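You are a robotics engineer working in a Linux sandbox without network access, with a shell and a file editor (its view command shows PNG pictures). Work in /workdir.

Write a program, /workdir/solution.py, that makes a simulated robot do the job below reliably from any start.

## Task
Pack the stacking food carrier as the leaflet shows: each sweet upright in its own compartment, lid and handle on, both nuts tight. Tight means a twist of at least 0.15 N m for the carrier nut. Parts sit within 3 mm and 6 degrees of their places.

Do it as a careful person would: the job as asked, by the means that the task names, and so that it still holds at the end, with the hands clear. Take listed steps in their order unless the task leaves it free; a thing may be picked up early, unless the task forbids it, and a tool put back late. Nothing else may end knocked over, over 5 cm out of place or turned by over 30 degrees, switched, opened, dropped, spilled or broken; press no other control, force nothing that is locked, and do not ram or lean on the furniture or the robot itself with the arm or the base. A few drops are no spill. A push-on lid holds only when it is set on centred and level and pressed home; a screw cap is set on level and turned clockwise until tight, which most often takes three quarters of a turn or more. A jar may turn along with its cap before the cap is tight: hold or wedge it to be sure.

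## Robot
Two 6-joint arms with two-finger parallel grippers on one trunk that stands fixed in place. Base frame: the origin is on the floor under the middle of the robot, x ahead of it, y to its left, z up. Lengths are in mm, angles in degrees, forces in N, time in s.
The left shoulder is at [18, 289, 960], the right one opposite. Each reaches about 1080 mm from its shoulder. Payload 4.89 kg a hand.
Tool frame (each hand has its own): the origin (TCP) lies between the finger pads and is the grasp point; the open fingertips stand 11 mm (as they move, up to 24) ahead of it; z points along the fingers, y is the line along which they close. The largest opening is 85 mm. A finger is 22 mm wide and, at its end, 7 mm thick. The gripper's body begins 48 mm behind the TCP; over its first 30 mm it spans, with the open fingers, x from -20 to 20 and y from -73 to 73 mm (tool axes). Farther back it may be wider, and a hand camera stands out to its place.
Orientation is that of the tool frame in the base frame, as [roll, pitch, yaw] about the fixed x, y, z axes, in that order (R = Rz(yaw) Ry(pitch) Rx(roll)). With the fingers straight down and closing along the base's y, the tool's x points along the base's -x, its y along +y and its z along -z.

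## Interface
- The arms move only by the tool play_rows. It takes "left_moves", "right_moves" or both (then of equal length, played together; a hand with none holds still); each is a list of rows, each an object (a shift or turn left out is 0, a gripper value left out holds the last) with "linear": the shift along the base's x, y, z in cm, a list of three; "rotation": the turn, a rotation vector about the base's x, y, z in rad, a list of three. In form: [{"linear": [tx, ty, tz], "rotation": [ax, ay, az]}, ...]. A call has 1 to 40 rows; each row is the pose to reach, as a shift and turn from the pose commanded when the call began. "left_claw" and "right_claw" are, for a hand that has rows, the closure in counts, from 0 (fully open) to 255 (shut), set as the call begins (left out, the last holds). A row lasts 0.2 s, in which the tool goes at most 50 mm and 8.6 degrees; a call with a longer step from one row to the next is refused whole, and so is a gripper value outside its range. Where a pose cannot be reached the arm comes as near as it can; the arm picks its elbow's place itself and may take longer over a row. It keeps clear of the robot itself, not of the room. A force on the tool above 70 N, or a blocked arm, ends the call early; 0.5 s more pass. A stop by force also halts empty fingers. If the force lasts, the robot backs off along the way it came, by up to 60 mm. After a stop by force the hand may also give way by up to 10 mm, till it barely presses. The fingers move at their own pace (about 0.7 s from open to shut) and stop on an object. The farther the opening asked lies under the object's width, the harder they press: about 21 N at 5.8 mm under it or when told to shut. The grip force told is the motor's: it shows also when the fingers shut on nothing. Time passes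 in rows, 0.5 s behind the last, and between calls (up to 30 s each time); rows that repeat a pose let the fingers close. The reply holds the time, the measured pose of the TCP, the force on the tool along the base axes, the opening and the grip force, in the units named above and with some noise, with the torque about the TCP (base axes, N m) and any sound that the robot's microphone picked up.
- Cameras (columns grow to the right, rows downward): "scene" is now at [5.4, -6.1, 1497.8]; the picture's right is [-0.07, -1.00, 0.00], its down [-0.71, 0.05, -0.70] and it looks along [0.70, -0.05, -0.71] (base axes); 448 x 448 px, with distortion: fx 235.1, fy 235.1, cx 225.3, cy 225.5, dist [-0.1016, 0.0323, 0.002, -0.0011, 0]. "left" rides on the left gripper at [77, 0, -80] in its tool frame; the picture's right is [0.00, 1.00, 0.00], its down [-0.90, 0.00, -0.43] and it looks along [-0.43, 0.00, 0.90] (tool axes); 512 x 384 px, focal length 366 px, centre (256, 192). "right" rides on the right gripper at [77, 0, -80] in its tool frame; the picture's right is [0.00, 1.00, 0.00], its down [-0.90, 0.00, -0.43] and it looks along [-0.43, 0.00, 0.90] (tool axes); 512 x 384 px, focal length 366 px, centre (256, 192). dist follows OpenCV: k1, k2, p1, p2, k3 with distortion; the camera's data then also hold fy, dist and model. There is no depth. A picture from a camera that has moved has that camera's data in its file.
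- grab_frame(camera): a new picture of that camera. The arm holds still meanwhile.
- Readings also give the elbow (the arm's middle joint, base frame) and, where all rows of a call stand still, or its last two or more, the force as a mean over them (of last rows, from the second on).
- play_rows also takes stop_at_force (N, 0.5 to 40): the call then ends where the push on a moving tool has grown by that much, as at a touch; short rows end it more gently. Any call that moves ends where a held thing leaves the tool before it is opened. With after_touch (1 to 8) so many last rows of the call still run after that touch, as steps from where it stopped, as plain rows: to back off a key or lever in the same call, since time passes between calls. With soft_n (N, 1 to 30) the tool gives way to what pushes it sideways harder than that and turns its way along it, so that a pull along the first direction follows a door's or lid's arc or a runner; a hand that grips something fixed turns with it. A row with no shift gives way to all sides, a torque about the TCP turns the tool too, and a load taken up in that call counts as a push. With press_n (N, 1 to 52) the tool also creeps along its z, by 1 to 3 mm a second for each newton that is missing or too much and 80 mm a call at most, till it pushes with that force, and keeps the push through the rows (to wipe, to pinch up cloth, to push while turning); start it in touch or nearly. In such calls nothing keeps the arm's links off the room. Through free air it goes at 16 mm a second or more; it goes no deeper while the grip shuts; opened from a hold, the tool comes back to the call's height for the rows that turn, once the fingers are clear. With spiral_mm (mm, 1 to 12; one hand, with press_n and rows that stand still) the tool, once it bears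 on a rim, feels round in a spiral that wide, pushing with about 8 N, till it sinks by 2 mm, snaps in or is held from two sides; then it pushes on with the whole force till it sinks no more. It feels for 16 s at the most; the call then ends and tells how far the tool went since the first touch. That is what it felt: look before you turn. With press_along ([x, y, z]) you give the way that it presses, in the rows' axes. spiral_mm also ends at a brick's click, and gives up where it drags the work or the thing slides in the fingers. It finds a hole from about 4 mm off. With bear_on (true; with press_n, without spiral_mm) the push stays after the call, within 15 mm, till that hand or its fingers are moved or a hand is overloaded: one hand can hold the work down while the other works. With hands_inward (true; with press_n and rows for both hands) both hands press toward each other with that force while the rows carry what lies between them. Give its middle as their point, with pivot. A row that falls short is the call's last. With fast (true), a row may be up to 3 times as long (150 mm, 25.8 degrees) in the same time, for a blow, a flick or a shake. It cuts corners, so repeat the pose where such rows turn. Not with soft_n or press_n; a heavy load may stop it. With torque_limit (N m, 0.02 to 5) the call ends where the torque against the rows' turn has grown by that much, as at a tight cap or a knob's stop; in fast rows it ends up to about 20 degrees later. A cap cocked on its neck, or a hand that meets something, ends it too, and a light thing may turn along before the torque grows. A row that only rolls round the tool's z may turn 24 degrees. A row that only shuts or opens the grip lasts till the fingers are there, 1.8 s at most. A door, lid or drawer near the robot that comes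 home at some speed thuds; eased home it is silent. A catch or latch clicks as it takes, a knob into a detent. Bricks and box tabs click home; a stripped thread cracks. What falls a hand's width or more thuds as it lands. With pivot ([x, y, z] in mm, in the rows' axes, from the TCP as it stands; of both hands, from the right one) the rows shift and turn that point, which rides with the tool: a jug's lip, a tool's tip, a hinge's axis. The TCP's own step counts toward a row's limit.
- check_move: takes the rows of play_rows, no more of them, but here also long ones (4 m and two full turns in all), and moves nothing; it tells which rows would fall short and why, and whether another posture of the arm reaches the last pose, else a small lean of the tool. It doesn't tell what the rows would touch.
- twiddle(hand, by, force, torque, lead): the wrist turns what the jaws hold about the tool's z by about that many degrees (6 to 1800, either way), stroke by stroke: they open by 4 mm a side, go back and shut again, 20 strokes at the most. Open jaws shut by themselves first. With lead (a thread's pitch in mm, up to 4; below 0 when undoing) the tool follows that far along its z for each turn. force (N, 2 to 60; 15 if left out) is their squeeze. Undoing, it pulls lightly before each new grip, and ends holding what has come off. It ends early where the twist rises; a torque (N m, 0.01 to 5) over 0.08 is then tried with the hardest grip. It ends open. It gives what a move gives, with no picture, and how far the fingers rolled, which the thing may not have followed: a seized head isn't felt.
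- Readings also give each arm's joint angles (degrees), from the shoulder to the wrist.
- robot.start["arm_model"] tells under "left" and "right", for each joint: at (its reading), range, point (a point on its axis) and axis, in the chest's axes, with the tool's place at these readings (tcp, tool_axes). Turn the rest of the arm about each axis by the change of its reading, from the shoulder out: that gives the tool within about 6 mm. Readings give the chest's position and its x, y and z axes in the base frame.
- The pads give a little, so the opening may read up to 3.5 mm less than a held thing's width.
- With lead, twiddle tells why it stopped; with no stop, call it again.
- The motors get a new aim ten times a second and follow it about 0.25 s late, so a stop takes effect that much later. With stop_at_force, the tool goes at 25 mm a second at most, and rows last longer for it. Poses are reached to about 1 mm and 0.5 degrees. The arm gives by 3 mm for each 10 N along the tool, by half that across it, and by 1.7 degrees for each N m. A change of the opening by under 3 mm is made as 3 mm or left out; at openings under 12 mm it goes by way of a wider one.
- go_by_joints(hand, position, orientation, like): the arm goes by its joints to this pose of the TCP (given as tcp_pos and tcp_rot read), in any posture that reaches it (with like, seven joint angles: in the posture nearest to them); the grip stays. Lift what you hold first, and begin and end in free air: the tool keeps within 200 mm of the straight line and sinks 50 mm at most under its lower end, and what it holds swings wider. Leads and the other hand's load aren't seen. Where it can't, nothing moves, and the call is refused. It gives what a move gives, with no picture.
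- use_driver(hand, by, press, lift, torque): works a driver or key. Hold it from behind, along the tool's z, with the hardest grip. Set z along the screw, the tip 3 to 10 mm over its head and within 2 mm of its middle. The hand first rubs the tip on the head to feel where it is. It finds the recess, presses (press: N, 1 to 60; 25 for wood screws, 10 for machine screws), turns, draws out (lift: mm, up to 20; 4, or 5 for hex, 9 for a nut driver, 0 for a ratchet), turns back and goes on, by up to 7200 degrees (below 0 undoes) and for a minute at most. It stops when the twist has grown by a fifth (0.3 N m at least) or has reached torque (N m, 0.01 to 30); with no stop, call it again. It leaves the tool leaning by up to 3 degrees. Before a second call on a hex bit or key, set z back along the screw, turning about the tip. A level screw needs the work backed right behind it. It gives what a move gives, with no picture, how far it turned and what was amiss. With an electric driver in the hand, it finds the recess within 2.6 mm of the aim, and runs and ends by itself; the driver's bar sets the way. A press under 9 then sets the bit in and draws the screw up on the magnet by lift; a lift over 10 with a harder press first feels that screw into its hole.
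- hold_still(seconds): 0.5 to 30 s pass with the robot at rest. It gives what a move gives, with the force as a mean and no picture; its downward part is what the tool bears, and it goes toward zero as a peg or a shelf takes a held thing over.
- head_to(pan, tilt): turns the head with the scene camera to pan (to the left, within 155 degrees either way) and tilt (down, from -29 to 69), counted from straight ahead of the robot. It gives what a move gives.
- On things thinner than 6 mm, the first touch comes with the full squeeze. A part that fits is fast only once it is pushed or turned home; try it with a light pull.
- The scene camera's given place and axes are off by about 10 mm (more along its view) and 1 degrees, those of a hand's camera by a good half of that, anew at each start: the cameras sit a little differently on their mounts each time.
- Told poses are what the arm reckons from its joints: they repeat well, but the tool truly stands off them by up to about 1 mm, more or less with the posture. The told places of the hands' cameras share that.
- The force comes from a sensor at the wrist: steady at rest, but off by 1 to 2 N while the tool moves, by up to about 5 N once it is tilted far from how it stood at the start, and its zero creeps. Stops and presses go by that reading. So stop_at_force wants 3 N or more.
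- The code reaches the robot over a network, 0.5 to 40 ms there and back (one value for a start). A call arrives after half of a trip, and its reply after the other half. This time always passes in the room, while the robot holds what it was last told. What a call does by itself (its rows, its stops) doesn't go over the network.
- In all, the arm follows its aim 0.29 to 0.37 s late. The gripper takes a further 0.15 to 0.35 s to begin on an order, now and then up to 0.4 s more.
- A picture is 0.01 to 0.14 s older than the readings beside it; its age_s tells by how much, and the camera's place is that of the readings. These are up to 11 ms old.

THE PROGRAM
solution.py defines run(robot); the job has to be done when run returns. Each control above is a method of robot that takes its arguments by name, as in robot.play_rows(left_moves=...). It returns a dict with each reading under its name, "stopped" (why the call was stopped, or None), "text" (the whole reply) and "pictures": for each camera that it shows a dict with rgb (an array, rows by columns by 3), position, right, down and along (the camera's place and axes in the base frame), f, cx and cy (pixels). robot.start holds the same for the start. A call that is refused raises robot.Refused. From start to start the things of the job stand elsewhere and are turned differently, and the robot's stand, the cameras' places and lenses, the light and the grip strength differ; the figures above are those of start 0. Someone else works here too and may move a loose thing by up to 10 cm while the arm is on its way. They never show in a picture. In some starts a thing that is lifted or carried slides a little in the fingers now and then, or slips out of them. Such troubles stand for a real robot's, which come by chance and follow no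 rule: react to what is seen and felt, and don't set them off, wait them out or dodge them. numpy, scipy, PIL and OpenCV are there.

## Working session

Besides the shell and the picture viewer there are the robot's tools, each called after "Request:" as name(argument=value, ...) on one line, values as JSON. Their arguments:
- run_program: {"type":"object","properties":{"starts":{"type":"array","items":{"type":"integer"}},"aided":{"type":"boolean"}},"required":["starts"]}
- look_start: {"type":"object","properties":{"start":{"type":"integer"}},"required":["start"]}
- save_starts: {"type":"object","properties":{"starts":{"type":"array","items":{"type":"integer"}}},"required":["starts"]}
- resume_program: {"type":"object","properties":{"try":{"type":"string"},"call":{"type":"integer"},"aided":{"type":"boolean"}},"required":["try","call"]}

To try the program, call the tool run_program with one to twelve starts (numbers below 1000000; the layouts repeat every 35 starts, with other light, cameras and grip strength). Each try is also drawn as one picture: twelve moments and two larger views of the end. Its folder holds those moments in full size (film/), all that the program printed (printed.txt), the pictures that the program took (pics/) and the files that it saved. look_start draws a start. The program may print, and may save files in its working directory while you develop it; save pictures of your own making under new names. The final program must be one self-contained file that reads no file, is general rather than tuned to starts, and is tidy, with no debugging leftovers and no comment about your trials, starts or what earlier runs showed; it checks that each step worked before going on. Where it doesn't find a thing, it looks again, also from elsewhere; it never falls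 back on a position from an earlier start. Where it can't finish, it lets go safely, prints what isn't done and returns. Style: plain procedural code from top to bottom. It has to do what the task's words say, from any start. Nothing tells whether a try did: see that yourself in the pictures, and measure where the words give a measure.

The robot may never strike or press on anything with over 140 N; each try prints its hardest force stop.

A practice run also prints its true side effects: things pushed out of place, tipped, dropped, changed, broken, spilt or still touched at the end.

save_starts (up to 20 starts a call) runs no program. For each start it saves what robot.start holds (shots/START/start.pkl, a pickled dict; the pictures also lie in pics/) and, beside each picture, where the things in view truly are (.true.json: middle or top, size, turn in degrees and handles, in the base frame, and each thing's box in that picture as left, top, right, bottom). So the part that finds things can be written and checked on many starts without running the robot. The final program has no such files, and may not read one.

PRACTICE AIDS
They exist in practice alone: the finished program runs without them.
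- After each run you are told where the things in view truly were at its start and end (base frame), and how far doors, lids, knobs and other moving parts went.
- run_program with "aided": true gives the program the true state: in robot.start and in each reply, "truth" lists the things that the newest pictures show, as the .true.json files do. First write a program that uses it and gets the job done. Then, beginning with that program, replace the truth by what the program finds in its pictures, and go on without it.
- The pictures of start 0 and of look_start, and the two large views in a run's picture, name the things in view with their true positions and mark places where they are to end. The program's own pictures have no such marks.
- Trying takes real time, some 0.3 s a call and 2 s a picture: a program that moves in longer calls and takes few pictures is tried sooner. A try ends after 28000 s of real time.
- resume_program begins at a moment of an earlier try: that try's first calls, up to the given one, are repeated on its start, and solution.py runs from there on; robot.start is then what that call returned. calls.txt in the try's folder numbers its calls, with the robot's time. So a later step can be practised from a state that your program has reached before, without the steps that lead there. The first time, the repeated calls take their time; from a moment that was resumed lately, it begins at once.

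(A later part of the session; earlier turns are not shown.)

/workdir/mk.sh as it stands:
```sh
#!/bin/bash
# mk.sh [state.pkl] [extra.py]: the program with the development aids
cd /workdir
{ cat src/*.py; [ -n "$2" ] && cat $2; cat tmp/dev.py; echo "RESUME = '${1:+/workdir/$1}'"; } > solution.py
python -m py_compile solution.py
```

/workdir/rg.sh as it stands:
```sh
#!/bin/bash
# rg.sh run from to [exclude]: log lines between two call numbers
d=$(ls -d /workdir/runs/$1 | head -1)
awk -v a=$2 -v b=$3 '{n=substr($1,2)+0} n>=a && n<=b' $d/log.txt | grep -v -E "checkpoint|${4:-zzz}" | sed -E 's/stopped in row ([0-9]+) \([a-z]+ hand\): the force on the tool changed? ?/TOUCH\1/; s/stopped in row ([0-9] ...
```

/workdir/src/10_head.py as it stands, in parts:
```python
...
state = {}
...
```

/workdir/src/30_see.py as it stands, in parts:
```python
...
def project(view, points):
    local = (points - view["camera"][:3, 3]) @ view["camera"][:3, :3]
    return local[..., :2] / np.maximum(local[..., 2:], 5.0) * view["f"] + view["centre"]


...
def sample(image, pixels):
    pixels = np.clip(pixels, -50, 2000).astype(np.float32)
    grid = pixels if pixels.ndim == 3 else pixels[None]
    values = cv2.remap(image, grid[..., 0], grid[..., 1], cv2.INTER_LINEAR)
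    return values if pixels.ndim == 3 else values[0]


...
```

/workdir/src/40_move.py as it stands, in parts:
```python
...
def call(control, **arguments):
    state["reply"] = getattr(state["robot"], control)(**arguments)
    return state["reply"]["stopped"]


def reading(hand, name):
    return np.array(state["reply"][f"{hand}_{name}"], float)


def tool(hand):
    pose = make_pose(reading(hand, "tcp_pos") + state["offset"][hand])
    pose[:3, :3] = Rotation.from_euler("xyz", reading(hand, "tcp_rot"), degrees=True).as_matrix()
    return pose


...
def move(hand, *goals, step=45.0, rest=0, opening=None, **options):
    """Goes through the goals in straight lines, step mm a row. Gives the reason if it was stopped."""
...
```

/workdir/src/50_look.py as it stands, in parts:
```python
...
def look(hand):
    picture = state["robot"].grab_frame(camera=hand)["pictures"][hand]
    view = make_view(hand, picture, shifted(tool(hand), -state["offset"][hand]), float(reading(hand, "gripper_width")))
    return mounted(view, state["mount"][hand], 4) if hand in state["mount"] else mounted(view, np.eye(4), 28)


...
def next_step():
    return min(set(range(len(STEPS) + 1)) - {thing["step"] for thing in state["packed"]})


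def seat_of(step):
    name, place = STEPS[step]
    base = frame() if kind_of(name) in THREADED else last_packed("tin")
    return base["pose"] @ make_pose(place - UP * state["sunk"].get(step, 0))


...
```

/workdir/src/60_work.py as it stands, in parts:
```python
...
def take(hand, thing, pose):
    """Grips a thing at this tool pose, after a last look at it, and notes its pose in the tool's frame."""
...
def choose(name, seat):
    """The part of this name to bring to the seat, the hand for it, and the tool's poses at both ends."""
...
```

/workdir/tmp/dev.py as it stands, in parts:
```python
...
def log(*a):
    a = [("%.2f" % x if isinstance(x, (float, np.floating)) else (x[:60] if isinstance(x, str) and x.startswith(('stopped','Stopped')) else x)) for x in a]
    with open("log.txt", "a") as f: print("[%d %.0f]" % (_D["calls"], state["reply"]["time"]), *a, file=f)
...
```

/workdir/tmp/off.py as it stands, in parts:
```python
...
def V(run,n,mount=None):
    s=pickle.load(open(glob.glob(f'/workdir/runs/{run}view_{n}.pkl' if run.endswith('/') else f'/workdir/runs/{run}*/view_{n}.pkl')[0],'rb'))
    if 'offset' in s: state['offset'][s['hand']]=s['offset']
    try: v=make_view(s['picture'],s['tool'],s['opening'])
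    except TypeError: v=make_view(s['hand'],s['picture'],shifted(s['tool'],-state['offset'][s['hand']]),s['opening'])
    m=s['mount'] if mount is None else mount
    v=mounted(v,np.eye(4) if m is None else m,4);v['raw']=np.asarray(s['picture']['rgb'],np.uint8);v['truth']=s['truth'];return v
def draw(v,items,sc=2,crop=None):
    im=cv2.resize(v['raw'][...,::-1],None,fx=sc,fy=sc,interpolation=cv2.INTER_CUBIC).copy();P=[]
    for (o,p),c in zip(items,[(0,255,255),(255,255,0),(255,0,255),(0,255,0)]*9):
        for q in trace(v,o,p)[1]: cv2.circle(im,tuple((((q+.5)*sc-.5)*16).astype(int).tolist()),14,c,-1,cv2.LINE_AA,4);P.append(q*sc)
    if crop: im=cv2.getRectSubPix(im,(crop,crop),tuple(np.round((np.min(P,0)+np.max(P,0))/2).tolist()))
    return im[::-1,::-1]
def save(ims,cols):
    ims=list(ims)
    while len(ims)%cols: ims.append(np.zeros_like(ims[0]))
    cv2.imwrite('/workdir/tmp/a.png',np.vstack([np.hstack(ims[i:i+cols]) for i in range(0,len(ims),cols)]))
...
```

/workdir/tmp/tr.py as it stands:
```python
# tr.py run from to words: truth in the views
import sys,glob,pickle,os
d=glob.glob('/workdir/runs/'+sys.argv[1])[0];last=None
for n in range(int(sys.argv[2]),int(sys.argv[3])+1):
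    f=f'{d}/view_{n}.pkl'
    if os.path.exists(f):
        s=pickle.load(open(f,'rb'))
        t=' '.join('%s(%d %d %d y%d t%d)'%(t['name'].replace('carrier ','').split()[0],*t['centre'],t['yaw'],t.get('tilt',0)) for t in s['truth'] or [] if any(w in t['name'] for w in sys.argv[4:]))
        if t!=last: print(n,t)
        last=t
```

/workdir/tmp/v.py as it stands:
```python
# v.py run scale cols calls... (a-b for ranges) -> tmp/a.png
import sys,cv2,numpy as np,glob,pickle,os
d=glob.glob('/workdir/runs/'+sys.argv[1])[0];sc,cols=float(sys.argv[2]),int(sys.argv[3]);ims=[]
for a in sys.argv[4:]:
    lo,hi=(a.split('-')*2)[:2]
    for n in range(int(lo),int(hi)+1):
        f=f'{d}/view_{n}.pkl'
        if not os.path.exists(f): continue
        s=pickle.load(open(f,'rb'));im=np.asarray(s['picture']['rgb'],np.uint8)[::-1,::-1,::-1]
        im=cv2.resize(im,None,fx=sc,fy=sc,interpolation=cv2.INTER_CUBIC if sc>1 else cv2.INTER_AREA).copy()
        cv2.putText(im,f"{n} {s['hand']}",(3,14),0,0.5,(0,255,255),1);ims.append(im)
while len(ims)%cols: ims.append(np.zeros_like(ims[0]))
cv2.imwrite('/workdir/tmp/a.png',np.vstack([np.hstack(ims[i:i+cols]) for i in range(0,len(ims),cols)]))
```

Request:
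run_program(starts=[17,18,20,21,22,23,24,25,26,27,28,29], aided=true)

```text
start 17: the program ran to its end; ended at 1189 s after 510 calls; force stops 0; side effects: none; picture: runs/024_start17/film.png
truly, at the start (base frame, mm): carrier frame middle [708.0, 50.0, 803.0], turned 33.0 degrees; blue carrier tin middle [694.0, 296.0, 746.0], turned -58.0 degrees; yellow carrier tin middle [724.0, 425.0, 746.0], turned -58.0 degrees; white carrier tin middle [835.0, 264.0, 746.0], turned -58.0 degrees; carrier lid middle [864.0, 393.0, 738.0], turned -103.0 degrees; carrier handle middle [870.0, -198.0, 751.0], turned -91.0 degrees; green jelly mould middle [648.0, -132.0, 738.0], turned -91.0 degrees; green jelly mould middle [658.0, -293.0, 738.0], turned 92.0 degrees; green jelly mould middle [654.0, -412.0, 734.0], turned -87.0 degrees; green jelly mould middle [812.0, -334.0, 738.0], turned -35.0 degrees; pink jelly mould middle [716.0, -132.0, 738.0], turned -91.0 degrees; pink jelly mould middle [715.0, -198.0, 738.0], turned -91.0 degrees; pink jelly mould middle [715.0, -264.0, 738.0], turned -91.0 degrees; pink jelly mould middle [703.0, -350.0, 738.0], turned -79.0 degrees; layer cake middle [793.0, -147.0, 737.0], turned -91.0 degrees; layer cake middle [775.0, -247.0, 737.0], turned 111.0 degrees
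truly, at the end (base frame, mm): carrier frame middle [711.0, 47.0, 803.0], turned 28.0 degrees; blue carrier tin middle [711.0, 46.0, 750.0], turned 28.0 degrees; yellow carrier tin middle [710.0, 46.0, 794.0], turned -152.0 degrees; white carrier tin middle [711.0, 47.0, 838.0], turned 28.0 degrees; carrier lid middle [712.0, 47.0, 868.0], turned -133.0 degrees; carrier handle middle [711.0, 48.0, 891.0], turned -152.0 degrees; carrier nut middle [773.0, 81.0, 877.0], turned 9.0 degrees; carrier nut middle [648.0, 13.0, 877.0], turned 47.0 degrees
The carrier is packed and both nuts are tight.
sim 1190 real 1773 calls 510

start 18: the program ran to its end; ended at 1286 s after 538 calls; force stops 0; side effects: none; picture: runs/024_start18/film.png
truly, at the start (base frame, mm): carrier frame middle [809.0, 32.0, 803.0], turned -67.0 degrees; blue carrier tin middle [752.0, 316.0, 746.0], turned -48.0 degrees; yellow carrier tin middle [758.0, 447.0, 746.0], turned -48.0 degrees; white carrier tin middle [896.0, 309.0, 746.0], turned -48.0 degrees; carrier lid middle [902.0, 441.0, 738.0], turned -93.0 degrees; carrier handle middle [966.0, -211.0, 751.0], turned -90.0 degrees; green jelly mould middle [743.0, -147.0, 738.0], turned -90.0 degrees; green jelly mould middle [743.0, -213.0, 738.0], turned -90.0 degrees; green jelly mould middle [859.0, -408.0, 734.0], turned 106.0 degrees; green jelly mould middle [762.0, -411.0, 734.0], turned 17.0 degrees; pink jelly mould middle [811.0, -147.0, 738.0], turned -90.0 degrees; pink jelly mould middle [811.0, -213.0, 738.0], turned -90.0 degrees; pink jelly mould middle [834.0, -285.0, 738.0], turned 75.0 degrees; pink jelly mould middle [745.0, -346.0, 738.0], turned -77.0 degrees; layer cake middle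 [888.0, -161.0, 737.0], turned -90.0 degrees; layer cake middle [888.0, -253.0, 737.0], turned -90.0 degrees
truly, at the end (base frame, mm): carrier frame middle [797.0, 44.0, 803.0], turned -70.0 degrees; blue carrier tin middle [797.0, 44.0, 750.0], turned -70.0 degrees; yellow carrier tin middle [797.0, 43.0, 794.0], turned -70.0 degrees; white carrier tin middle [797.0, 43.0, 838.0], turned -70.0 degrees; carrier lid middle [797.0, 43.0, 868.0], turned -128.0 degrees; carrier handle middle [798.0, 43.0, 891.0], turned -70.0 degrees; carrier nut middle [821.0, -23.0, 877.0], turned -146.0 degrees; carrier nut middle [773.0, 110.0, 877.0], turned 8.0 degrees
The carrier is packed and both nuts are tight.
sim 1286 real 1899 calls 538

start 20: the program ran to its end; ended at 1328 s after 562 calls; force stops 0; side effects: none; picture: runs/024_start20/film.png
truly, at the start (base frame, mm): carrier frame middle [880.0, -31.0, 803.0], turned -154.0 degrees; blue carrier tin middle [703.0, 213.0, 746.0], turned -48.0 degrees; yellow carrier tin middle [710.0, 345.0, 746.0], turned -48.0 degrees; white carrier tin middle [847.0, 205.0, 746.0], turned -48.0 degrees; carrier lid middle [854.0, 337.0, 738.0], turned -93.0 degrees; carrier handle middle [916.0, -311.0, 751.0], turned -90.0 degrees; green jelly mould middle [693.0, -247.0, 738.0], turned -90.0 degrees; green jelly mould middle [682.0, -441.0, 738.0], turned -86.0 degrees; green jelly mould middle [667.0, -378.0, 738.0], turned 52.0 degrees; green jelly mould middle [667.0, -513.0, 734.0], turned 45.0 degrees; pink jelly mould middle [761.0, -247.0, 738.0], turned -90.0 degrees; pink jelly mould middle [761.0, -313.0, 738.0], turned -90.0 degrees; pink jelly mould middle [761.0, -379.0,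 738.0], turned -90.0 degrees; pink jelly mould middle [810.0, -513.0, 734.0], turned -4.0 degrees; layer cake middle [838.0, -261.0, 737.0], turned -90.0 degrees; layer cake middle [838.0, -353.0, 737.0], turned -90.0 degrees
truly, at the end (base frame, mm): carrier frame middle [767.0, -31.0, 803.0], turned -150.0 degrees; blue carrier tin middle [767.0, -31.0, 750.0], turned 31.0 degrees; yellow carrier tin middle [767.0, -32.0, 794.0], turned 30.0 degrees; white carrier tin middle [768.0, -31.0, 838.0], turned 31.0 degrees; carrier lid middle [767.0, -32.0, 868.0], turned -105.0 degrees; carrier handle middle [766.0, -31.0, 891.0], turned 30.0 degrees; carrier nut middle [706.0, -67.0, 877.0], turned 2.0 degrees
The carrier is packed and both nuts are tight.
sim 1328 real 2045 calls 562

start 21: the program ran to its end; ended at 1404 s after 609 calls; force stops 0; side effects: none; picture: runs/024_start21/film.png
truly, at the start (base frame, mm): carrier frame middle [708.0, 53.0, 803.0], turned 179.0 degrees; blue carrier tin middle [671.0, 288.0, 746.0], turned -63.0 degrees; yellow carrier tin middle [712.0, 413.0, 746.0], turned -63.0 degrees; white carrier tin middle [807.0, 243.0, 746.0], turned -63.0 degrees; carrier lid middle [849.0, 368.0, 738.0], turned -108.0 degrees; carrier handle middle [866.0, -211.0, 751.0], turned -90.0 degrees; green jelly mould middle [643.0, -147.0, 738.0], turned -90.0 degrees; green jelly mould middle [824.0, -280.0, 738.0], turned 95.0 degrees; green jelly mould middle [643.0, -279.0, 738.0], turned -90.0 degrees; green jelly mould middle [623.0, -225.0, 738.0], turned 170.0 degrees; pink jelly mould middle [711.0, -147.0, 738.0], turned -90.0 degrees; pink jelly mould middle [630.0, -349.0, 738.0], turned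 18.0 degrees; pink jelly mould middle [888.0, -417.0, 734.0], turned -168.0 degrees; pink jelly mould middle [736.0, -405.0, 734.0], turned -122.0 degrees; layer cake middle [788.0, -161.0, 737.0], turned -90.0 degrees; layer cake middle [731.0, -329.0, 737.0], turned 172.0 degrees
truly, at the end (base frame, mm): carrier frame middle [708.0, 50.0, 803.0], turned 175.0 degrees; blue carrier tin middle [708.0, 50.0, 750.0], turned -4.0 degrees; yellow carrier tin middle [708.0, 50.0, 794.0], turned 176.0 degrees; white carrier tin middle [708.0, 50.0, 838.0], turned -5.0 degrees; carrier lid middle [708.0, 50.0, 868.0], turned -141.0 degrees; carrier handle middle [708.0, 49.0, 891.0], turned 175.0 degrees; carrier nut middle [637.0, 55.0, 877.0], turned -84.0 degrees
Trouble: the pink jelly didn't come down on its place.
The carrier is packed and both nuts are tight.
sim 1404 real 2287 calls 609

start 22: the program ran to its end; ended at 1322 s after 582 calls; force stops 0; side effects: none; picture: runs/024_start22/film.png
truly, at the start (base frame, mm): carrier frame middle [939.0, 24.0, 803.0], turned -61.0 degrees; blue carrier tin middle [811.0, 280.0, 746.0], turned -47.0 degrees; yellow carrier tin middle [815.0, 411.0, 746.0], turned -47.0 degrees; white carrier tin middle [955.0, 274.0, 746.0], turned -47.0 degrees; carrier lid middle [959.0, 406.0, 738.0], turned -92.0 degrees; carrier handle middle [966.0, -211.0, 751.0], turned -90.0 degrees; green jelly mould middle [743.0, -147.0, 738.0], turned -90.0 degrees; green jelly mould middle [815.0, -341.0, 738.0], turned 86.0 degrees; green jelly mould middle [743.0, -279.0, 738.0], turned -90.0 degrees; green jelly mould middle [743.0, -345.0, 738.0], turned -90.0 degrees; pink jelly mould middle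 [811.0, -147.0, 738.0], turned -90.0 degrees; pink jelly mould middle [763.0, -211.0, 738.0], turned -15.0 degrees; pink jelly mould middle [834.0, -206.0, 738.0], turned -73.0 degrees; pink jelly mould middle [807.0, -413.0, 734.0], turned -154.0 degrees; layer cake middle [888.0, -161.0, 737.0], turned -90.0 degrees; layer cake middle [908.0, -231.0, 737.0], turned -167.0 degrees
truly, at the end (base frame, mm): carrier frame middle [791.0, 42.0, 803.0], turned -62.0 degrees; blue carrier tin middle [790.0, 42.0, 750.0], turned -62.0 degrees; yellow carrier tin middle [792.0, 42.0, 794.0], turned -62.0 degrees; white carrier tin middle [791.0, 43.0, 838.0], turned -61.0 degrees; carrier lid middle [791.0, 42.0, 868.0], turned -121.0 degrees; carrier handle middle [791.0, 43.0, 891.0], turned 118.0 degrees; carrier nut middle [825.0, -21.0, 877.0], turned 66.0 degrees; carrier nut middle [757.0, 104.0, 877.0], turned 134.0 degrees
Trouble: the fingers met something at the cake.
Trouble: the fingers met something at the cake.
The carrier is packed and both nuts are tight.
sim 1322 real 2099 calls 582

start 23: the program ran to its end; ended at 1252 s after 564 calls; force stops 0; side effects: none; picture: runs/024_start23/film.png
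truly, at the start (base frame, mm): carrier frame middle [694.0, -46.0, 803.0], turned -39.0 degrees; blue carrier tin middle [709.0, 230.0, 746.0], turned -56.0 degrees; yellow carrier tin middle [733.0, 360.0, 746.0], turned -56.0 degrees; white carrier tin middle [850.0, 203.0, 746.0], turned -56.0 degrees; carrier lid middle [875.0, 333.0, 738.0], turned -101.0 degrees; carrier handle middle [866.0, -311.0, 751.0], turned -90.0 degrees; green jelly mould middle [643.0, -247.0, 738.0], turned -90.0 degrees; green jelly mould middle [643.0, -313.0, 738.0], turned -90.0 degrees; green jelly mould middle [713.0, -452.0, 738.0], turned 65.0 degrees; green jelly mould middle [643.0, -445.0, 738.0], turned -90.0 degrees; pink jelly mould middle [711.0, -247.0, 738.0], turned -90.0 degrees; pink jelly mould middle [711.0, -313.0, 738.0], turned -90.0 degrees; pink jelly mould middle [863.0, -450.0, 738.0], turned 2.0 degrees; pink jelly mould middle [778.0, -509.0, 734.0], turned -19.0 degrees; layer cake middle [788.0, -261.0, 737.0], turned -90.0 degrees; layer cake middle [879.0, -506.0, 733.0], turned -166.0 degrees
truly, at the end (base frame, mm): carrier frame middle [694.0, -47.0, 803.0], turned -40.0 degrees; blue carrier tin middle [695.0, -48.0, 750.0], turned -40.0 degrees; yellow carrier tin middle [694.0, -46.0, 794.0], turned -40.0 degrees; white carrier tin middle [695.0, -46.0, 838.0], turned -40.0 degrees; carrier lid middle [694.0, -46.0, 868.0], turned -123.0 degrees; carrier handle middle [695.0, -46.0, 891.0], turned -40.0 degrees; carrier nut middle [749.0, -92.0, 877.0], turned 84.0 degrees; carrier nut middle [640.0, -1.0, 877.0], turned 48.0 degrees; brown sweets tray middle [748.0, -346.0, 726.0], turned -90.0 degrees
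Trouble: the fingers missed the cake.
Trouble: the fingers missed the nut.
The carrier is packed and both nuts are tight.
sim 1252 real 1876 calls 564

start 24: the program ran to its end; ended at 1235 s after 554 calls; force stops 0; side effects: none; picture: runs/024_start24/film.png
truly, at the start (base frame, mm): carrier frame middle [828.0, 39.0, 803.0], turned 7.0 degrees; blue carrier tin middle [725.0, 249.0, 746.0], turned -33.0 degrees; yellow carrier tin middle [697.0, 378.0, 746.0], turned -33.0 degrees; white carrier tin middle [866.0, 279.0, 746.0], turned -33.0 degrees; carrier lid middle [838.0, 408.0, 738.0], turned -78.0 degrees; carrier handle middle [866.0, -161.0, 751.0], turned -90.0 degrees; green jelly mould middle [643.0, -97.0, 738.0], turned -90.0 degrees; green jelly mould middle [617.0, -163.0, 738.0], turned 106.0 degrees; green jelly mould middle [681.0, -350.0, 734.0], turned 13.0 degrees; green jelly mould middle [628.0, -248.0, 738.0], turned -179.0 degrees; pink jelly mould middle [711.0, -97.0, 738.0], turned -90.0 degrees; pink jelly mould middle [792.0, -360.0, 734.0], turned -28.0 degrees; pink jelly mould middle [730.0, -173.0, 738.0], turned 150.0 degrees; pink jelly mould middle [727.0, -284.0, 738.0], turned 104.0 degrees; layer cake middle [788.0, -111.0, 737.0], turned -90.0 degrees; layer cake middle [806.0, -258.0, 737.0], turned -96.0 degrees
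truly, at the end (base frame, mm): carrier frame middle [734.0, 47.0, 803.0], turned 6.0 degrees; blue carrier tin middle [734.0, 47.0, 750.0], turned 6.0 degrees; yellow carrier tin middle [735.0, 46.0, 794.0], turned 6.0 degrees; white carrier tin middle [735.0, 47.0, 838.0], turned 6.0 degrees; carrier lid middle [735.0, 47.0, 868.0], turned -115.0 degrees; carrier handle middle [733.0, 47.0, 891.0], turned -174.0 degrees; carrier nut middle [805.0, 54.0, 877.0], turned -82.0 degrees; carrier nut middle [664.0, 40.0, 877.0], turned -77.0 degrees
The carrier is packed and both nuts are tight.
sim 1235 real 1970 calls 554

start 25: the program ran to its end; ended at 1261 s after 540 calls; force stops 0; side effects: none; picture: runs/024_start25/film.png
truly, at the start (base frame, mm): carrier frame middle [772.0, 2.0, 803.0], turned -98.0 degrees; blue carrier tin middle [635.0, 243.0, 746.0], turned -54.0 degrees; yellow carrier tin middle [655.0, 374.0, 746.0], turned -54.0 degrees; white carrier tin middle [777.0, 221.0, 746.0], turned -54.0 degrees; carrier lid middle [798.0, 351.0, 738.0], turned -99.0 degrees; carrier handle middle [805.0, -248.0, 751.0], turned -87.0 degrees; green jelly mould middle [579.0, -194.0, 738.0], turned -87.0 degrees; green jelly mould middle [582.0, -260.0, 738.0], turned -87.0 degrees; green jelly mould middle [585.0, -326.0, 738.0], turned -87.0 degrees; green jelly mould middle [603.0, -451.0, 734.0], turned 60.0 degrees; pink jelly mould middle [647.0, -191.0, 738.0], turned -87.0 degrees; pink jelly mould middle [717.0, -365.0, 738.0], turned 49.0 degrees; pink jelly mould middle [653.0, -323.0, 738.0], turned -87.0 degrees; pink jelly mould middle [715.0, -459.0, 734.0], turned 40.0 degrees; layer cake middle [724.0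, -202.0, 737.0], turned -87.0 degrees; layer cake middle [749.0, -269.0, 737.0], turned 0.0 degrees
truly, at the end (base frame, mm): carrier frame middle [773.0, 2.0, 803.0], turned -98.0 degrees; blue carrier tin middle [773.0, 2.0, 750.0], turned 81.0 degrees; yellow carrier tin middle [774.0, 2.0, 794.0], turned -98.0 degrees; white carrier tin middle [774.0, 2.0, 838.0], turned -98.0 degrees; carrier lid middle [774.0, 1.0, 868.0], turned -120.0 degrees; carrier handle middle [773.0, 1.0, 891.0], turned -98.0 degrees; carrier nut middle [784.0, 72.0, 877.0], turned 161.0 degrees; carrier nut middle [763.0, -68.0, 877.0], turned -118.0 degrees; brown sweets tray middle [688.0, -288.0, 726.0], turned -87.0 degrees; brown tin tray middle [716.0, 297.0, 726.0], turned -99.0 degrees
The carrier is packed and both nuts are tight.
sim 1262 real 2027 calls 540

start 26: the program ran to its end; ended at 759 s after 324 calls; force stops 0; side effects: none; picture: runs/024_start26/film.png
truly, at the start (base frame, mm): carrier frame middle [796.0, -38.0, 803.0], turned -20.0 degrees; blue carrier tin middle [712.0, 227.0, 746.0], turned -45.0 degrees; yellow carrier tin middle [712.0, 359.0, 746.0], turned -45.0 degrees; white carrier tin middle [856.0, 227.0, 746.0], turned -45.0 degrees; carrier lid middle [856.0, 359.0, 738.0], turned -90.0 degrees; carrier handle middle [848.0, -289.0, 751.0], turned 90.0 degrees; green jelly mould middle [637.0, -190.0, 738.0], turned -89.0 degrees; green jelly mould middle [662.0, -462.0, 734.0], turned 126.0 degrees; green jelly mould middle [616.0, -261.0, 738.0], turned 1.0 degrees; green jelly mould middle [668.0, -384.0, 738.0], turned 96.0 degrees; pink jelly mould middle [705.0, -189.0, 738.0], turned -89.0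 degrees; pink jelly mould middle [706.0, -255.0, 738.0], turned -89.0 degrees; pink jelly mould middle [694.0, -308.0, 738.0], turned -101.0 degrees; pink jelly mould middle [772.0, -458.0, 734.0], turned -139.0 degrees; layer cake middle [782.0, -201.0, 737.0], turned -89.0 degrees; layer cake middle [773.0, -298.0, 737.0], turned 136.0 degrees
truly, at the end (base frame, mm): carrier frame middle [744.0, -16.0, 803.0], turned -20.0 degrees; blue carrier tin middle [744.0, -17.0, 750.0], turned -20.0 degrees; yellow carrier tin middle [744.0, -16.0, 794.0], turned -20.0 degrees; white carrier tin middle [856.0, 227.0, 746.0], turned -45.0 degrees; carrier lid middle [856.0, 359.0, 738.0], turned -90.0 degrees; carrier handle middle [848.0, -289.0, 751.0], turned 90.0 degrees; pink jelly mould middle [715.0, -30.0, 790.0], turned -137.0 degrees; pink jelly mould middle [730.0, 13.0, 790.0], turned -77.0 degrees; pink jelly mould middle [756.0, -44.0, 790.0], turned -164.0 degrees; pink jelly mould middle [772.0, -458.0, 734.0], turned -139.0 degrees; layer cake middle [782.0, -201.0, 737.0], turned -89.0 degrees; layer cake middle [773.0, -298.0, 737.0], turned 136.0 degrees; carrier nut middle [855.0, -460.0, 727.0], turned 7.0 degrees; carrier nut middle [758.0, -368.0, 731.0], turned 16.0 degrees
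Trouble: the blue tin slipped.
Trouble: the fingers met something at the green jelly.
Trouble: the pink jelly isn't where it was.
Trouble: the pink jelly isn't where it was.
Not done: pink jelly, white tin, cake, cake, lid, handle, nut, nut, tightening the nuts.
sim 759 real 1120 calls 324

start 27: the program ran to its end; ended at 1159 s after 498 calls; force stops 0; side effects: none; picture: runs/024_start27/film.png
truly, at the start (base frame, mm): carrier frame middle [726.0, -31.0, 803.0], turned 23.0 degrees; blue carrier tin middle [722.0, 182.0, 746.0], turned -49.0 degrees; yellow carrier tin middle [730.0, 314.0, 746.0], turned -49.0 degrees; white carrier tin middle [866.0, 173.0, 746.0], turned -49.0 degrees; carrier lid middle [874.0, 305.0, 738.0], turned -94.0 degrees; carrier handle middle [916.0, -261.0, 751.0], turned -90.0 degrees; green jelly mould middle [693.0, -197.0, 738.0], turned -90.0 degrees; green jelly mould middle [693.0, -263.0, 738.0], turned -90.0 degrees; green jelly mould middle [784.0, -387.0, 738.0], turned 166.0 degrees; green jelly mould middle [752.0, -319.0, 738.0], turned -154.0 degrees; pink jelly mould middle [761.0, -197.0, 738.0], turned -90.0 degrees; pink jelly mould middle [761.0, -263.0, 738.0], turned -90.0 degrees; pink jelly mould middle [706.0, -461.0, 734.0], turned -18.0 degrees; pink jelly mould middle [721.0, -384.0, 738.0], turned 27.0 degrees; layer cake middle [838.0, -211.0, 737.0], turned -90.0 degrees; layer cake middle [853.0, -288.0, 737.0], turned 25.0 degrees
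truly, at the end (base frame, mm): carrier frame middle [727.0, -33.0, 803.0], turned 20.0 degrees; blue carrier tin middle [727.0, -34.0, 750.0], turned 20.0 degrees; yellow carrier tin middle [727.0, -34.0, 794.0], turned 20.0 degrees; white carrier tin middle [727.0, -34.0, 838.0], turned 20.0 degrees; carrier lid middle [728.0, -33.0, 868.0], turned -120.0 degrees; carrier handle middle [727.0, -34.0, 891.0], turned -160.0 degrees; carrier nut middle [660.0, -57.0, 877.0], turned -143.0 degrees; carrier nut middle [793.0, -10.0, 877.0], turned -78.0 degrees
The carrier is packed and both nuts are tight.
sim 1159 real 1756 calls 498

start 28: the program ran to its end; ended at 1198 s after 531 calls; force stops 0; side effects: none; picture: runs/024_start28/film.png
truly, at the start (base frame, mm): carrier frame middle [825.0, 1.0, 803.0], turned 0.0 degrees; blue carrier tin middle [824.0, 185.0, 746.0], turned -31.0 degrees; yellow carrier tin middle [792.0, 314.0, 746.0], turned -31.0 degrees; white carrier tin middle [963.0, 220.0, 746.0], turned -31.0 degrees; carrier lid middle [932.0, 348.0, 738.0], turned -76.0 degrees; carrier handle middle [968.0, -249.0, 751.0], turned 86.0 degrees; green jelly mould middle [743.0, -147.0, 738.0], turned -90.0 degrees; green jelly mould middle [717.0, -218.0, 738.0], turned -138.0 degrees; green jelly mould middle [884.0, -413.0, 734.0], turned -173.0 degrees; green jelly mould middle [729.0, -301.0, 738.0], turned -10.0 degrees; pink jelly mould middle [811.0, -147.0, 738.0], turned -90.0 degrees; pink jelly mould middle [811.0, -213.0, 738.0], turned -90.0 degrees; pink jelly mould middle [808.0, -307.0, 738.0], turned 44.0 degrees; pink jelly mould middle [720.0, -409.0, 734.0], turned -116.0 degrees; layer cake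 middle [888.0, -161.0, 737.0], turned -90.0 degrees; layer cake middle [888.0, -253.0, 737.0], turned -90.0 degrees
truly, at the end (base frame, mm): carrier frame middle [785.0, -39.0, 803.0], turned 3.0 degrees; blue carrier tin middle [785.0, -39.0, 750.0], turned 3.0 degrees; yellow carrier tin middle [785.0, -40.0, 794.0], turned 3.0 degrees; white carrier tin middle [786.0, -39.0, 838.0], turned 3.0 degrees; carrier lid middle [787.0, -40.0, 868.0], turned -101.0 degrees; carrier handle middle [784.0, -40.0, 892.0], turned 3.0 degrees
Trouble: the fingers missed the green jelly.
The carrier is packed and both nuts are tight.
sim 1198 real 1773 calls 531

start 29: the program ran to its end; ended at 1284 s after 569 calls; force stops 0; side effects: none; picture: runs/024_start29/film.png
truly, at the start (base frame, mm): carrier frame middle [879.0, 21.0, 803.0], turned -153.0 degrees; blue carrier tin middle [820.0, 246.0, 746.0], turned -41.0 degrees; yellow carrier tin middle [810.0, 378.0, 746.0], turned -41.0 degrees; white carrier tin middle [964.0, 257.0, 746.0], turned -41.0 degrees; carrier lid middle [954.0, 389.0, 738.0], turned -86.0 degrees; carrier handle middle [966.0, -261.0, 751.0], turned -90.0 degrees; green jelly mould middle [743.0, -197.0, 738.0], turned -90.0 degrees; green jelly mould middle [743.0, -263.0, 738.0], turned -90.0 degrees; green jelly mould middle [761.0, -405.0, 738.0], turned 6.0 degrees; green jelly mould middle [800.0, -461.0, 734.0], turned -2.0 degrees; pink jelly mould middle [811.0, -197.0, 738.0], turned -90.0 degrees; pink jelly mould middle [724.0, -336.0, 738.0], turned -98.0 degrees; pink jelly mould middle [859.0, -461.0, 734.0], turned -115.0 degrees; pink jelly mould middle [785.0, -325.0, 738.0], turned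 148.0 degrees; layer cake middle [888.0, -211.0, 737.0], turned -90.0 degrees; layer cake middle [875.0, -315.0, 737.0], turned 57.0 degrees
truly, at the end (base frame, mm): carrier frame middle [789.0, 8.0, 803.0], turned -149.0 degrees; blue carrier tin middle [790.0, 8.0, 750.0], turned 31.0 degrees; yellow carrier tin middle [789.0, 7.0, 794.0], turned 31.0 degrees; white carrier tin middle [790.0, 7.0, 838.0], turned 31.0 degrees; carrier lid middle [790.0, 7.0, 868.0], turned -113.0 degrees; carrier handle middle [789.0, 8.0, 891.0], turned -149.0 degrees; carrier nut middle [728.0, -28.0, 877.0], turned -53.0 degrees; carrier nut middle [851.0, 44.0, 877.0], turned 70.0 degrees
Trouble: the fingers missed the cake.
The carrier is packed and both nuts are tight.
sim 1284 real 1921 calls 569
```

```bash
cd /workdir; cat > tb.sh <<'E'
#!/bin/bash
# tb.sh run: the lines before each trouble
for d in /workdir/runs/$1; do echo "== $(basename $d)"; grep -v -E "checkpoint|\] seated|\] survey|\] carrier" $d/log.txt | grep -B${2:-2} TROUBLE | grep -v '^--' | sed -E 's/stopped in row ([0-9]+) \([a-z]+ hand\): the force on the tool changed? ?/TOUCH\1/; s/\.0([],) ])/\1/g; s/ +/ /g; s/ t0\)/)/g; s/\[ /[/g' | cut -c1-150; done
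E
chmod +x tb.sh; ./tb.sh '024_start2[123689]'; for d in runs/024*; do echo "$(basename $d) $(grep -h '\] visit' $d/log.txt | awk '{printf "%s:%s%s ",$4,substr($5,1,1),$9}') entry-stops $(grep -c 'entry stop' $d/log.txt) $(grep -h SOUND $d/log.txt | cut -c1-80)"; done
```

```text
== 024_start21
[247 565] seat TOUCH6[0.01 0.78 3.68] [-0.1 -0.3 1.6]
[248 565] in hand [0.2 -0.1 0.07] [0. 0.15 0. ] 0.72 [-0.07 -0.09 0.42] [-0.07 0.06 -0. ] 0.73
[248 565] TROUBLE the pink jelly didn't come down on its place
== 024_start22
[294 660] plan cake right 7.98 (910 -235.1 751 y101.4 t10) (802.9 49.8 847.2 y28.6 t10)
[296 669] take right cake (908.9 -229.7 724 y11.4) (908.2 -229.2 724 y12.6) 0.89
[300 675] TROUBLE the fingers met something at the cake
[323 728] plan cake right 8.06 (909.1 -226.4 751 y-77.6) (805.2 50.1 847.2 y28.5)
[330 746] take right cake (909.8 -229.3 724 y12.4) (908.2 -230.8 724 y12.5) 0.79
[332 750] TROUBLE the fingers met something at the cake
== 024_start23
[298 673] take right cake (879 -505.6 720 y14.4) (879.1 -506.9 719.9 y14.4) 0.94
[301 679] grip 48.1 10.1 (877.6 -500.8 747 y-75.4 t9.9)
[301 679] TROUBLE the fingers missed the cake
[389 862] take right nut (720.2 -392 724 y88) (720.4 -391.9 724 y88) 0.95
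[392 868] grip 0 18.4 (720.3 -392 754.2 y-1.9 t0.1)
[392 868] TROUBLE the fingers missed the nut
== 024_start26
[45 122] grip 4 24.4 (661.7 204.2 774 y-65.5 t0.2)
[46 122] STOP stopped in row 4 (left hand): the held thing left the tool; 
[47 126] TROUBLE the blue tin slipped
[112 274] plan green jelly right 2.38 (640.9 -192.9 761 y-47 t10) (719.3 -28.9 769.2 y24.9 t10)
[118 290] take right green jelly (637.8 -189.6 724 y88) (637.2 -189.5 724 y88) 0.93
[120 294] TROUBLE the fingers met something at the green jelly
[287 675] seat TOUCH12[-0.47 0.26 -1.19] [-0.1 0.9 2. ]
[293 687] plan pink jelly right 3.64 (772.2 -455.2 757 y-77 t10) (770.8 -3.7 813.2 y24.8 t10)
[295 694] TROUBLE the pink jelly isn't where it was
[317 747] plan pink jelly right 3.64 (772.2 -455.3 757 y-77 t10) (771 -3.6 813.2 y24.8 t10)
[319 751] TROUBLE the pink jelly isn't where it was
== 024_start28
[121 274] take right green jelly (728.8 -301.2 724 y88) (728.7 -301 724 y88) 0.92
[126 280] grip 30 0 (730.9 -300.7 761.4 y-1.9 t10.1)
[126 280] TROUBLE the fingers missed the green jelly
== 024_start29
[301 685] STOP stopped in row 1 (right hand): the held thing left the tool;
[301 686] grip 58.4 11.8 (871.2 -312.2 750.3 y-33 t9.7)
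[301 686] TROUBLE the fingers missed the cake
024_start17 15:Ny32.1 16:Ty31.4 15:Fy31.5 16:Ty28.1 15:Ty28.2  entry-stops 0 
024_start18 15:Ny112.7 16:Ty112.2 15:Fy112.9 16:Ty110.3 15:Ty110.2  entry-stops 0 
024_start20 15:Ny25.9 16:Ty25.6 15:Fy25.5 16:Ty30.5 15:Ty30.4  entry-stops 0 
024_start21 15:Ny-0.9 16:Ty-1.7 15:Fy-1.8 16:Ty-3.3 15:Fy-3.4 16:Ty-4.9 15:Ty-4.9  entry-stops 0 
024_start22 15:Ny117.9 16:Ty118.0 15:Fy118.1 16:Ty118.3 15:Ty118.3  entry-stops 0 
024_start23 15:Ny140.5 16:Ty140.8 15:Ty140.7 16:Ty140.3  entry-stops 0 
024_start24 15:Ny7.7 16:Ty7.3 15:Fy7.2 16:Ty6.3 15:Ty6.0  entry-stops 0 
024_start25 15:Ny82.7 16:Ty82.8 15:Fy82.8 16:Ty81.8 15:Ty81.9  entry-stops 0 
024_start26  entry-stops 0 
024_start27 15:Ny23.2 16:Ty22.6 15:Ty22.1 16:Ty19.7  entry-stops 0 
024_start28 15:Ny0.7 16:Ty0.7 15:Ty3.1 16:Ty2.9  entry-stops 0 
024_start29 15:Ny27.6 16:Ty27.3 15:Fy27.4 16:Ty30.5 15:Ty30.8  entry-stops 2 
```

```bash
cd /workdir && for d in runs/024_*; do echo -n "$(basename $d | cut -c10-): "; grep -hE "\] grip (4|5|6)[0-9]\." $d/log.txt | awk '{printf "%s/%s ",$4,$5}'; done; echo; python tmp/tr.py 024_start23 296 335 cake; echo; python tmp/tr.py 024_start29 296 335 cake; echo;  python tmp/tr.py 024_start22 294 370 cake; python tmp/v.py 024_start22 0.8 4 296 330 ; cp tmp/a.png tmp/b.png; python tmp/v.py 024_start26 0.8 4 118 295 319; python -c "
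import cv2,numpy as np
a=cv2.imread('/workdir/tmp/a.png');b=cv2.imread('/workdir/tmp/b.png');w=a.shape[1]//4
cv2.imwrite('/workdir/tmp/a.png',np.vstack([b[:,:3*w],a[:,:3*w]]))"
```

```text
17: 52.0/3.5 53.7/2.6 18: 53.3/3.2 53.6/2.6 20: 53.6/2.2 54.0/1.2 21: 54.0/2.8 53.6/2.6 22: 54.5/2.2 54.5/2.7 23: 53.6/2.2 48.1/10.1 54.0/1.9 24: 54.0/2.2 53.5/2.9 25: 54.4/2.6 55.2/3.7 26: 27: 51.9/3.3 53.8/2.2 28: 54.0/1.9 53.6/2.1 29: 53.5/2.6 58.4/11.8 53.5/2.3 
296 layer(682 -62 833 y-39 t0) layer(879 -506 733 y-166 t0)
309 layer(682 -62 833 y-39 t0) layer(879 -506 733 y-165 t0)
332 layer(682 -62 833 y-39 t0) layer(725 -9 909 y-39 t0)

297 layer(783 20 833 y27 t0) layer(875 -315 737 y57 t0)

294 layer(774 33 833 y-62 t0) layer(908 -231 737 y-168 t0)
307 layer(774 33 833 y-62 t0) layer(908 -231 737 y-167 t0)
368 layer(774 33 833 y-62 t0) layer(833 65 907 y-62 t0)
```

View /workdir/tmp/a.png

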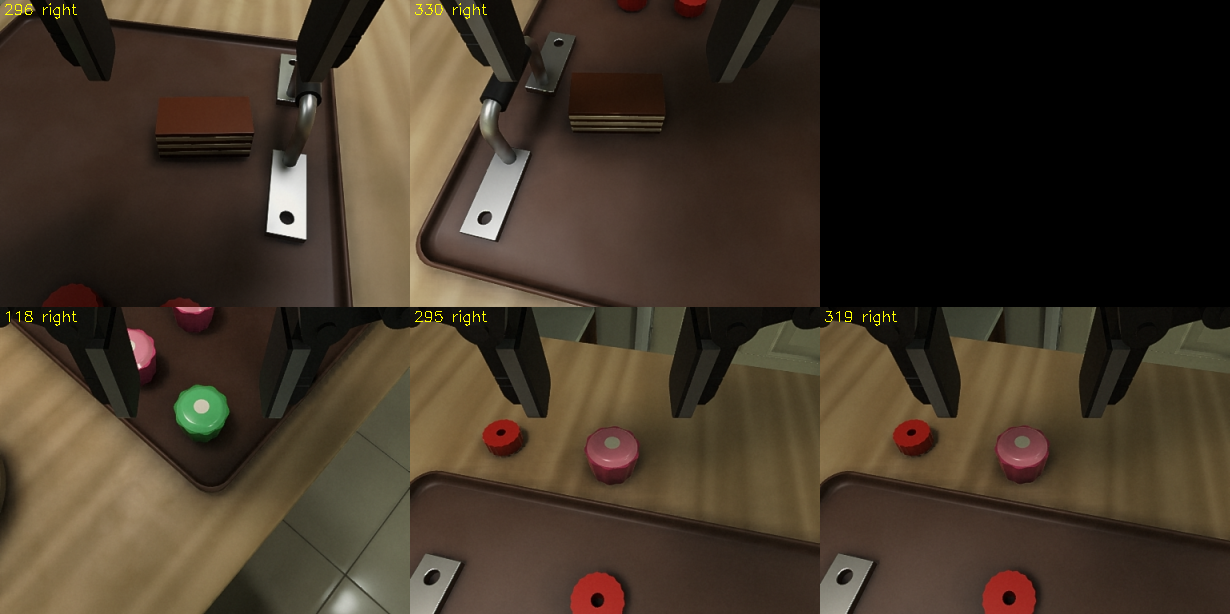

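```bash
cd /workdir && ./rg.sh 024_start23 296 302; ./rg.sh 024_start23 322 334 "seated|carrier|survey"| head -4; ./rg.sh 024_start29 294 302 "seated|carrier"; ./rg.sh 024_start26 112 121 "seated|carrier"; cat > tmp/h3.py <<'E'
exec(open('/workdir/tmp/off.py').read())
v=V('024_start26/',295)
p=project(v,np.array([[772,-455+10,747.],[772+10,-455,747],[762,-455,747]]))
print(cv2.cvtColor(sample(v['rgb'],p)[None],cv2.COLOR_RGB2HSV))
ims=[]
for run,n in (('024_start23/',298),('024_start29/',297),('024_start21/',248)):
    ims.append(draw(V(run,n),[],1))
save(ims,3)
E
python tmp/h3.py
```

```text
[296 668] carrier white tin (694.8 -45.7 816.4 y141.2) frame (694.1 -46 720 y140.8) 0.83 0.83
[296 668] seated cake ('(-0.2 1.2 0.4 y-0.2)', np.float64(0.88))
[296 668] plan cake right 3.74 (877.6 -500.3 747 y-75.6 t10) (703.3 -35 847.2 y51.2 t10)
[298 673] take right cake (879 -505.6 720 y14.4) (879.1 -506.9 719.9 y14.4) 0.94
[301 679] grip 48.1 10.1 (877.6 -500.8 747 y-75.4 t9.9)
[301 679] TROUBLE the fingers missed the cake
[302 679] STOP stopped in row 1 (right hand): the held thing left the tool;
[324 729] plan cake right 3.74 (877.6 -501.7 747 y-75.6 t10) (703.4 -35.1 847.2 y51.1 t10)
[326 733] take right cake (878.9 -507.1 720 y14.4) (879 -507 719.8 y14.8) 0.92
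[330 741] grip 54 1.9 (877.6 -501.8 747.2 y-75.3 t10.3)
[332 746] in hand [-0.31 0. -0.05] [-0.03 0.56 0.07] 0.83 [-0.04 -0. -0.32] [0.09 0.73 0.19] 0.82
[295 675] plan cake right 3.79 (870.1 -313.1 751 y-33.2 t10) (797.9 -8.5 847.2 y-62.4 t10)
[297 679] take right cake (874.7 -316.1 724 y56.8) (875.8 -315.3 724 y57.2) 0.95
[300 683] STOP stopped in row 1 (right hand): the held thing left the tool;
[301 685] STOP stopped in row 1 (right hand): the held thing left the tool;
[301 686] grip 58.4 11.8 (871.2 -312.2 750.3 y-33 t9.7)
[301 686] TROUBLE the fingers missed the cake
[112 274] mount [-1.4 0.81 3.71] [-0.21 -0.37 -0.02] [1, 1, 1, 1, 1] [0.21 0.47] [728.81]
[112 274] mount [-1.38 0.82 3.71] [-0.21 -0.37 -0.02] [1, 1, 1, 1, 1] [0.21 0.48] [728.83]
[112 274] plan green jelly right 2.38 (640.9 -192.9 761 y-47 t10) (719.3 -28.9 769.2 y24.9 t10)
[118 290] take right green jelly (637.8 -189.6 724 y88) (637.2 -189.5 724 y88) 0.93
[120 294] TROUBLE the fingers met something at the green jelly
[[[355.88   0.33 188.47]
  [357.09   0.45 112.73]
  [356.59   0.44 136.18]]]
```

View /workdir/tmp/a.png

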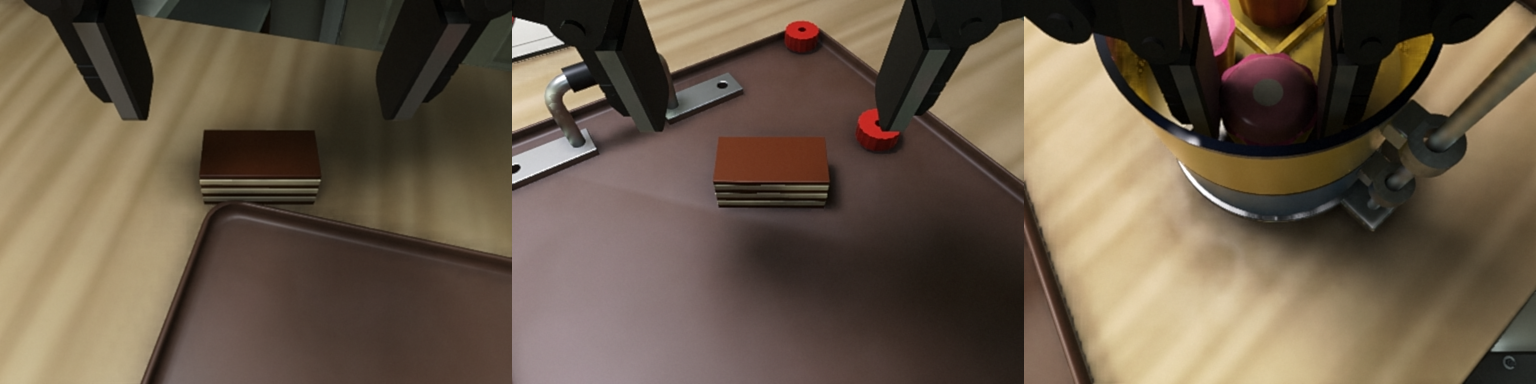

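```bash
cd /workdir && python tmp/tr.py 024_start26 118 145 green | cut -c1-200; ./rg.sh 024_start21 236 248 "seated|carrier"; python tmp/tr.py 024_start21 243 250 pink yellow | cut -c1-250; ls runs/024_start23/state_*|tr '\n' ' ' | sed 's#runs/024_start23/##g'; cat > tmp/x4.py <<'E'
TRIES = 1
def work():
    state.pop("resumed")
    hand = "right"
    thing, hand, pick, place = choose("cake", seat_of(next_step()))
    global set_grip
    sg = set_grip
    def trace_(tag, n=3):
        out = [(float(reading(hand, "gripper_width")), float(reading(hand, "gripper_force")))]
        for _ in range(n):
            call("hold_still", seconds=0.5)
            out.append((float(reading(hand, "gripper_width")), float(reading(hand, "gripper_force"))))
        print(tag, " ".join("%.1f/%.1f" % o for o in out))
    def probe(hand, opening):
        for k in range(8):
            s = move(hand, tool(hand), opening=53.5); trace_("direct %d" % bool(s)); move(hand, tool(hand), opening=74)
        for k in range(8):
            move(hand, tool(hand), opening=62); a = reading(hand, "gripper_width")
            s = move(hand, tool(hand), opening=58); b = reading(hand, "gripper_width")
            s2 = move(hand, tool(hand), opening=54); trace_("steps %.1f %.1f %d %d" % (a, b, bool(s), bool(s2)), 2); move(hand, tool(hand), opening=74)
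        look(hand)
        for o in (54, 50, 46, 42, 38, 30):
            move(hand, tool(hand), opening=o); trace_("hard %d" % o, 1)
        move(hand, tool(hand), opening=74)
        look(hand)
    set_grip = probe
    try: take(hand, thing, pick)
    finally: set_grip = sg
E
./mk.sh runs/024_start23/state_296.pkl tmp/x4.py
```

```text
118 green(637 -190 738 y-89 t0) green(662 -462 734 y126 t0) green(616 -261 738 y1 t0) green(668 -384 738 y96 t0)
127 green(643 -219 738 y-87 t0) green(662 -462 734 y126 t0) green(616 -261 738 y1 t0) green(668 -384 738 y96 t0)
[237 545] take right pink jelly (734.2 -403.9 724 y88) (733.2 -404.3 724 y88) 0.91
[242 552] grip 35.2 19.6 (734.8 -404.5 761.5 y-17 t10.2)
[244 557] in hand [0.52 -0.05 0.12] [0.11 0. 0.01] 0.79 [0.06 -0.02 0.71] [0.2 -0.53 0.02] 0.80
[246 564] down None [-0.39 0.48 5.48] [0.3 -0.6 0.6]
[247 565] seat TOUCH6[0.01 0.78 3.68] [-0.1 -0.3 1.6]
[248 565] in hand [0.2 -0.1 0.07] [0. 0.15 0. ] 0.72 [-0.07 -0.09 0.42] [-0.07 0.06 -0. ] 0.73
[248 565] TROUBLE the pink jelly didn't come down on its place
244 yellow(708 53 794 y179 t0) pink(731 75 790 y-119 t0) pink(731 30 790 y50 t0) pink(888 -417 734 y-168 t0) pink(709 54 905 y-150 t0)
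248 yellow(708 53 794 y179 t0) pink(731 75 790 y-119 t0) pink(731 30 790 y50 t0) pink(888 -417 734 y-168 t0) pink(688 75 790 y-151 t0)
state_111.pkl state_128.pkl state_146.pkl state_171.pkl state_194.pkl state_212.pkl state_230.pkl state_248.pkl state_26.pkl state_272.pkl state_296.pkl state_306.pkl state_324.pkl state_341.pkl state_364.pkl state_387.pkl state_396.pkl state_414.pkl state_431.pkl state_451.pkl state_489.pkl state_531.pkl state_551.pkl state_72.pkl state_94.pkl 
```

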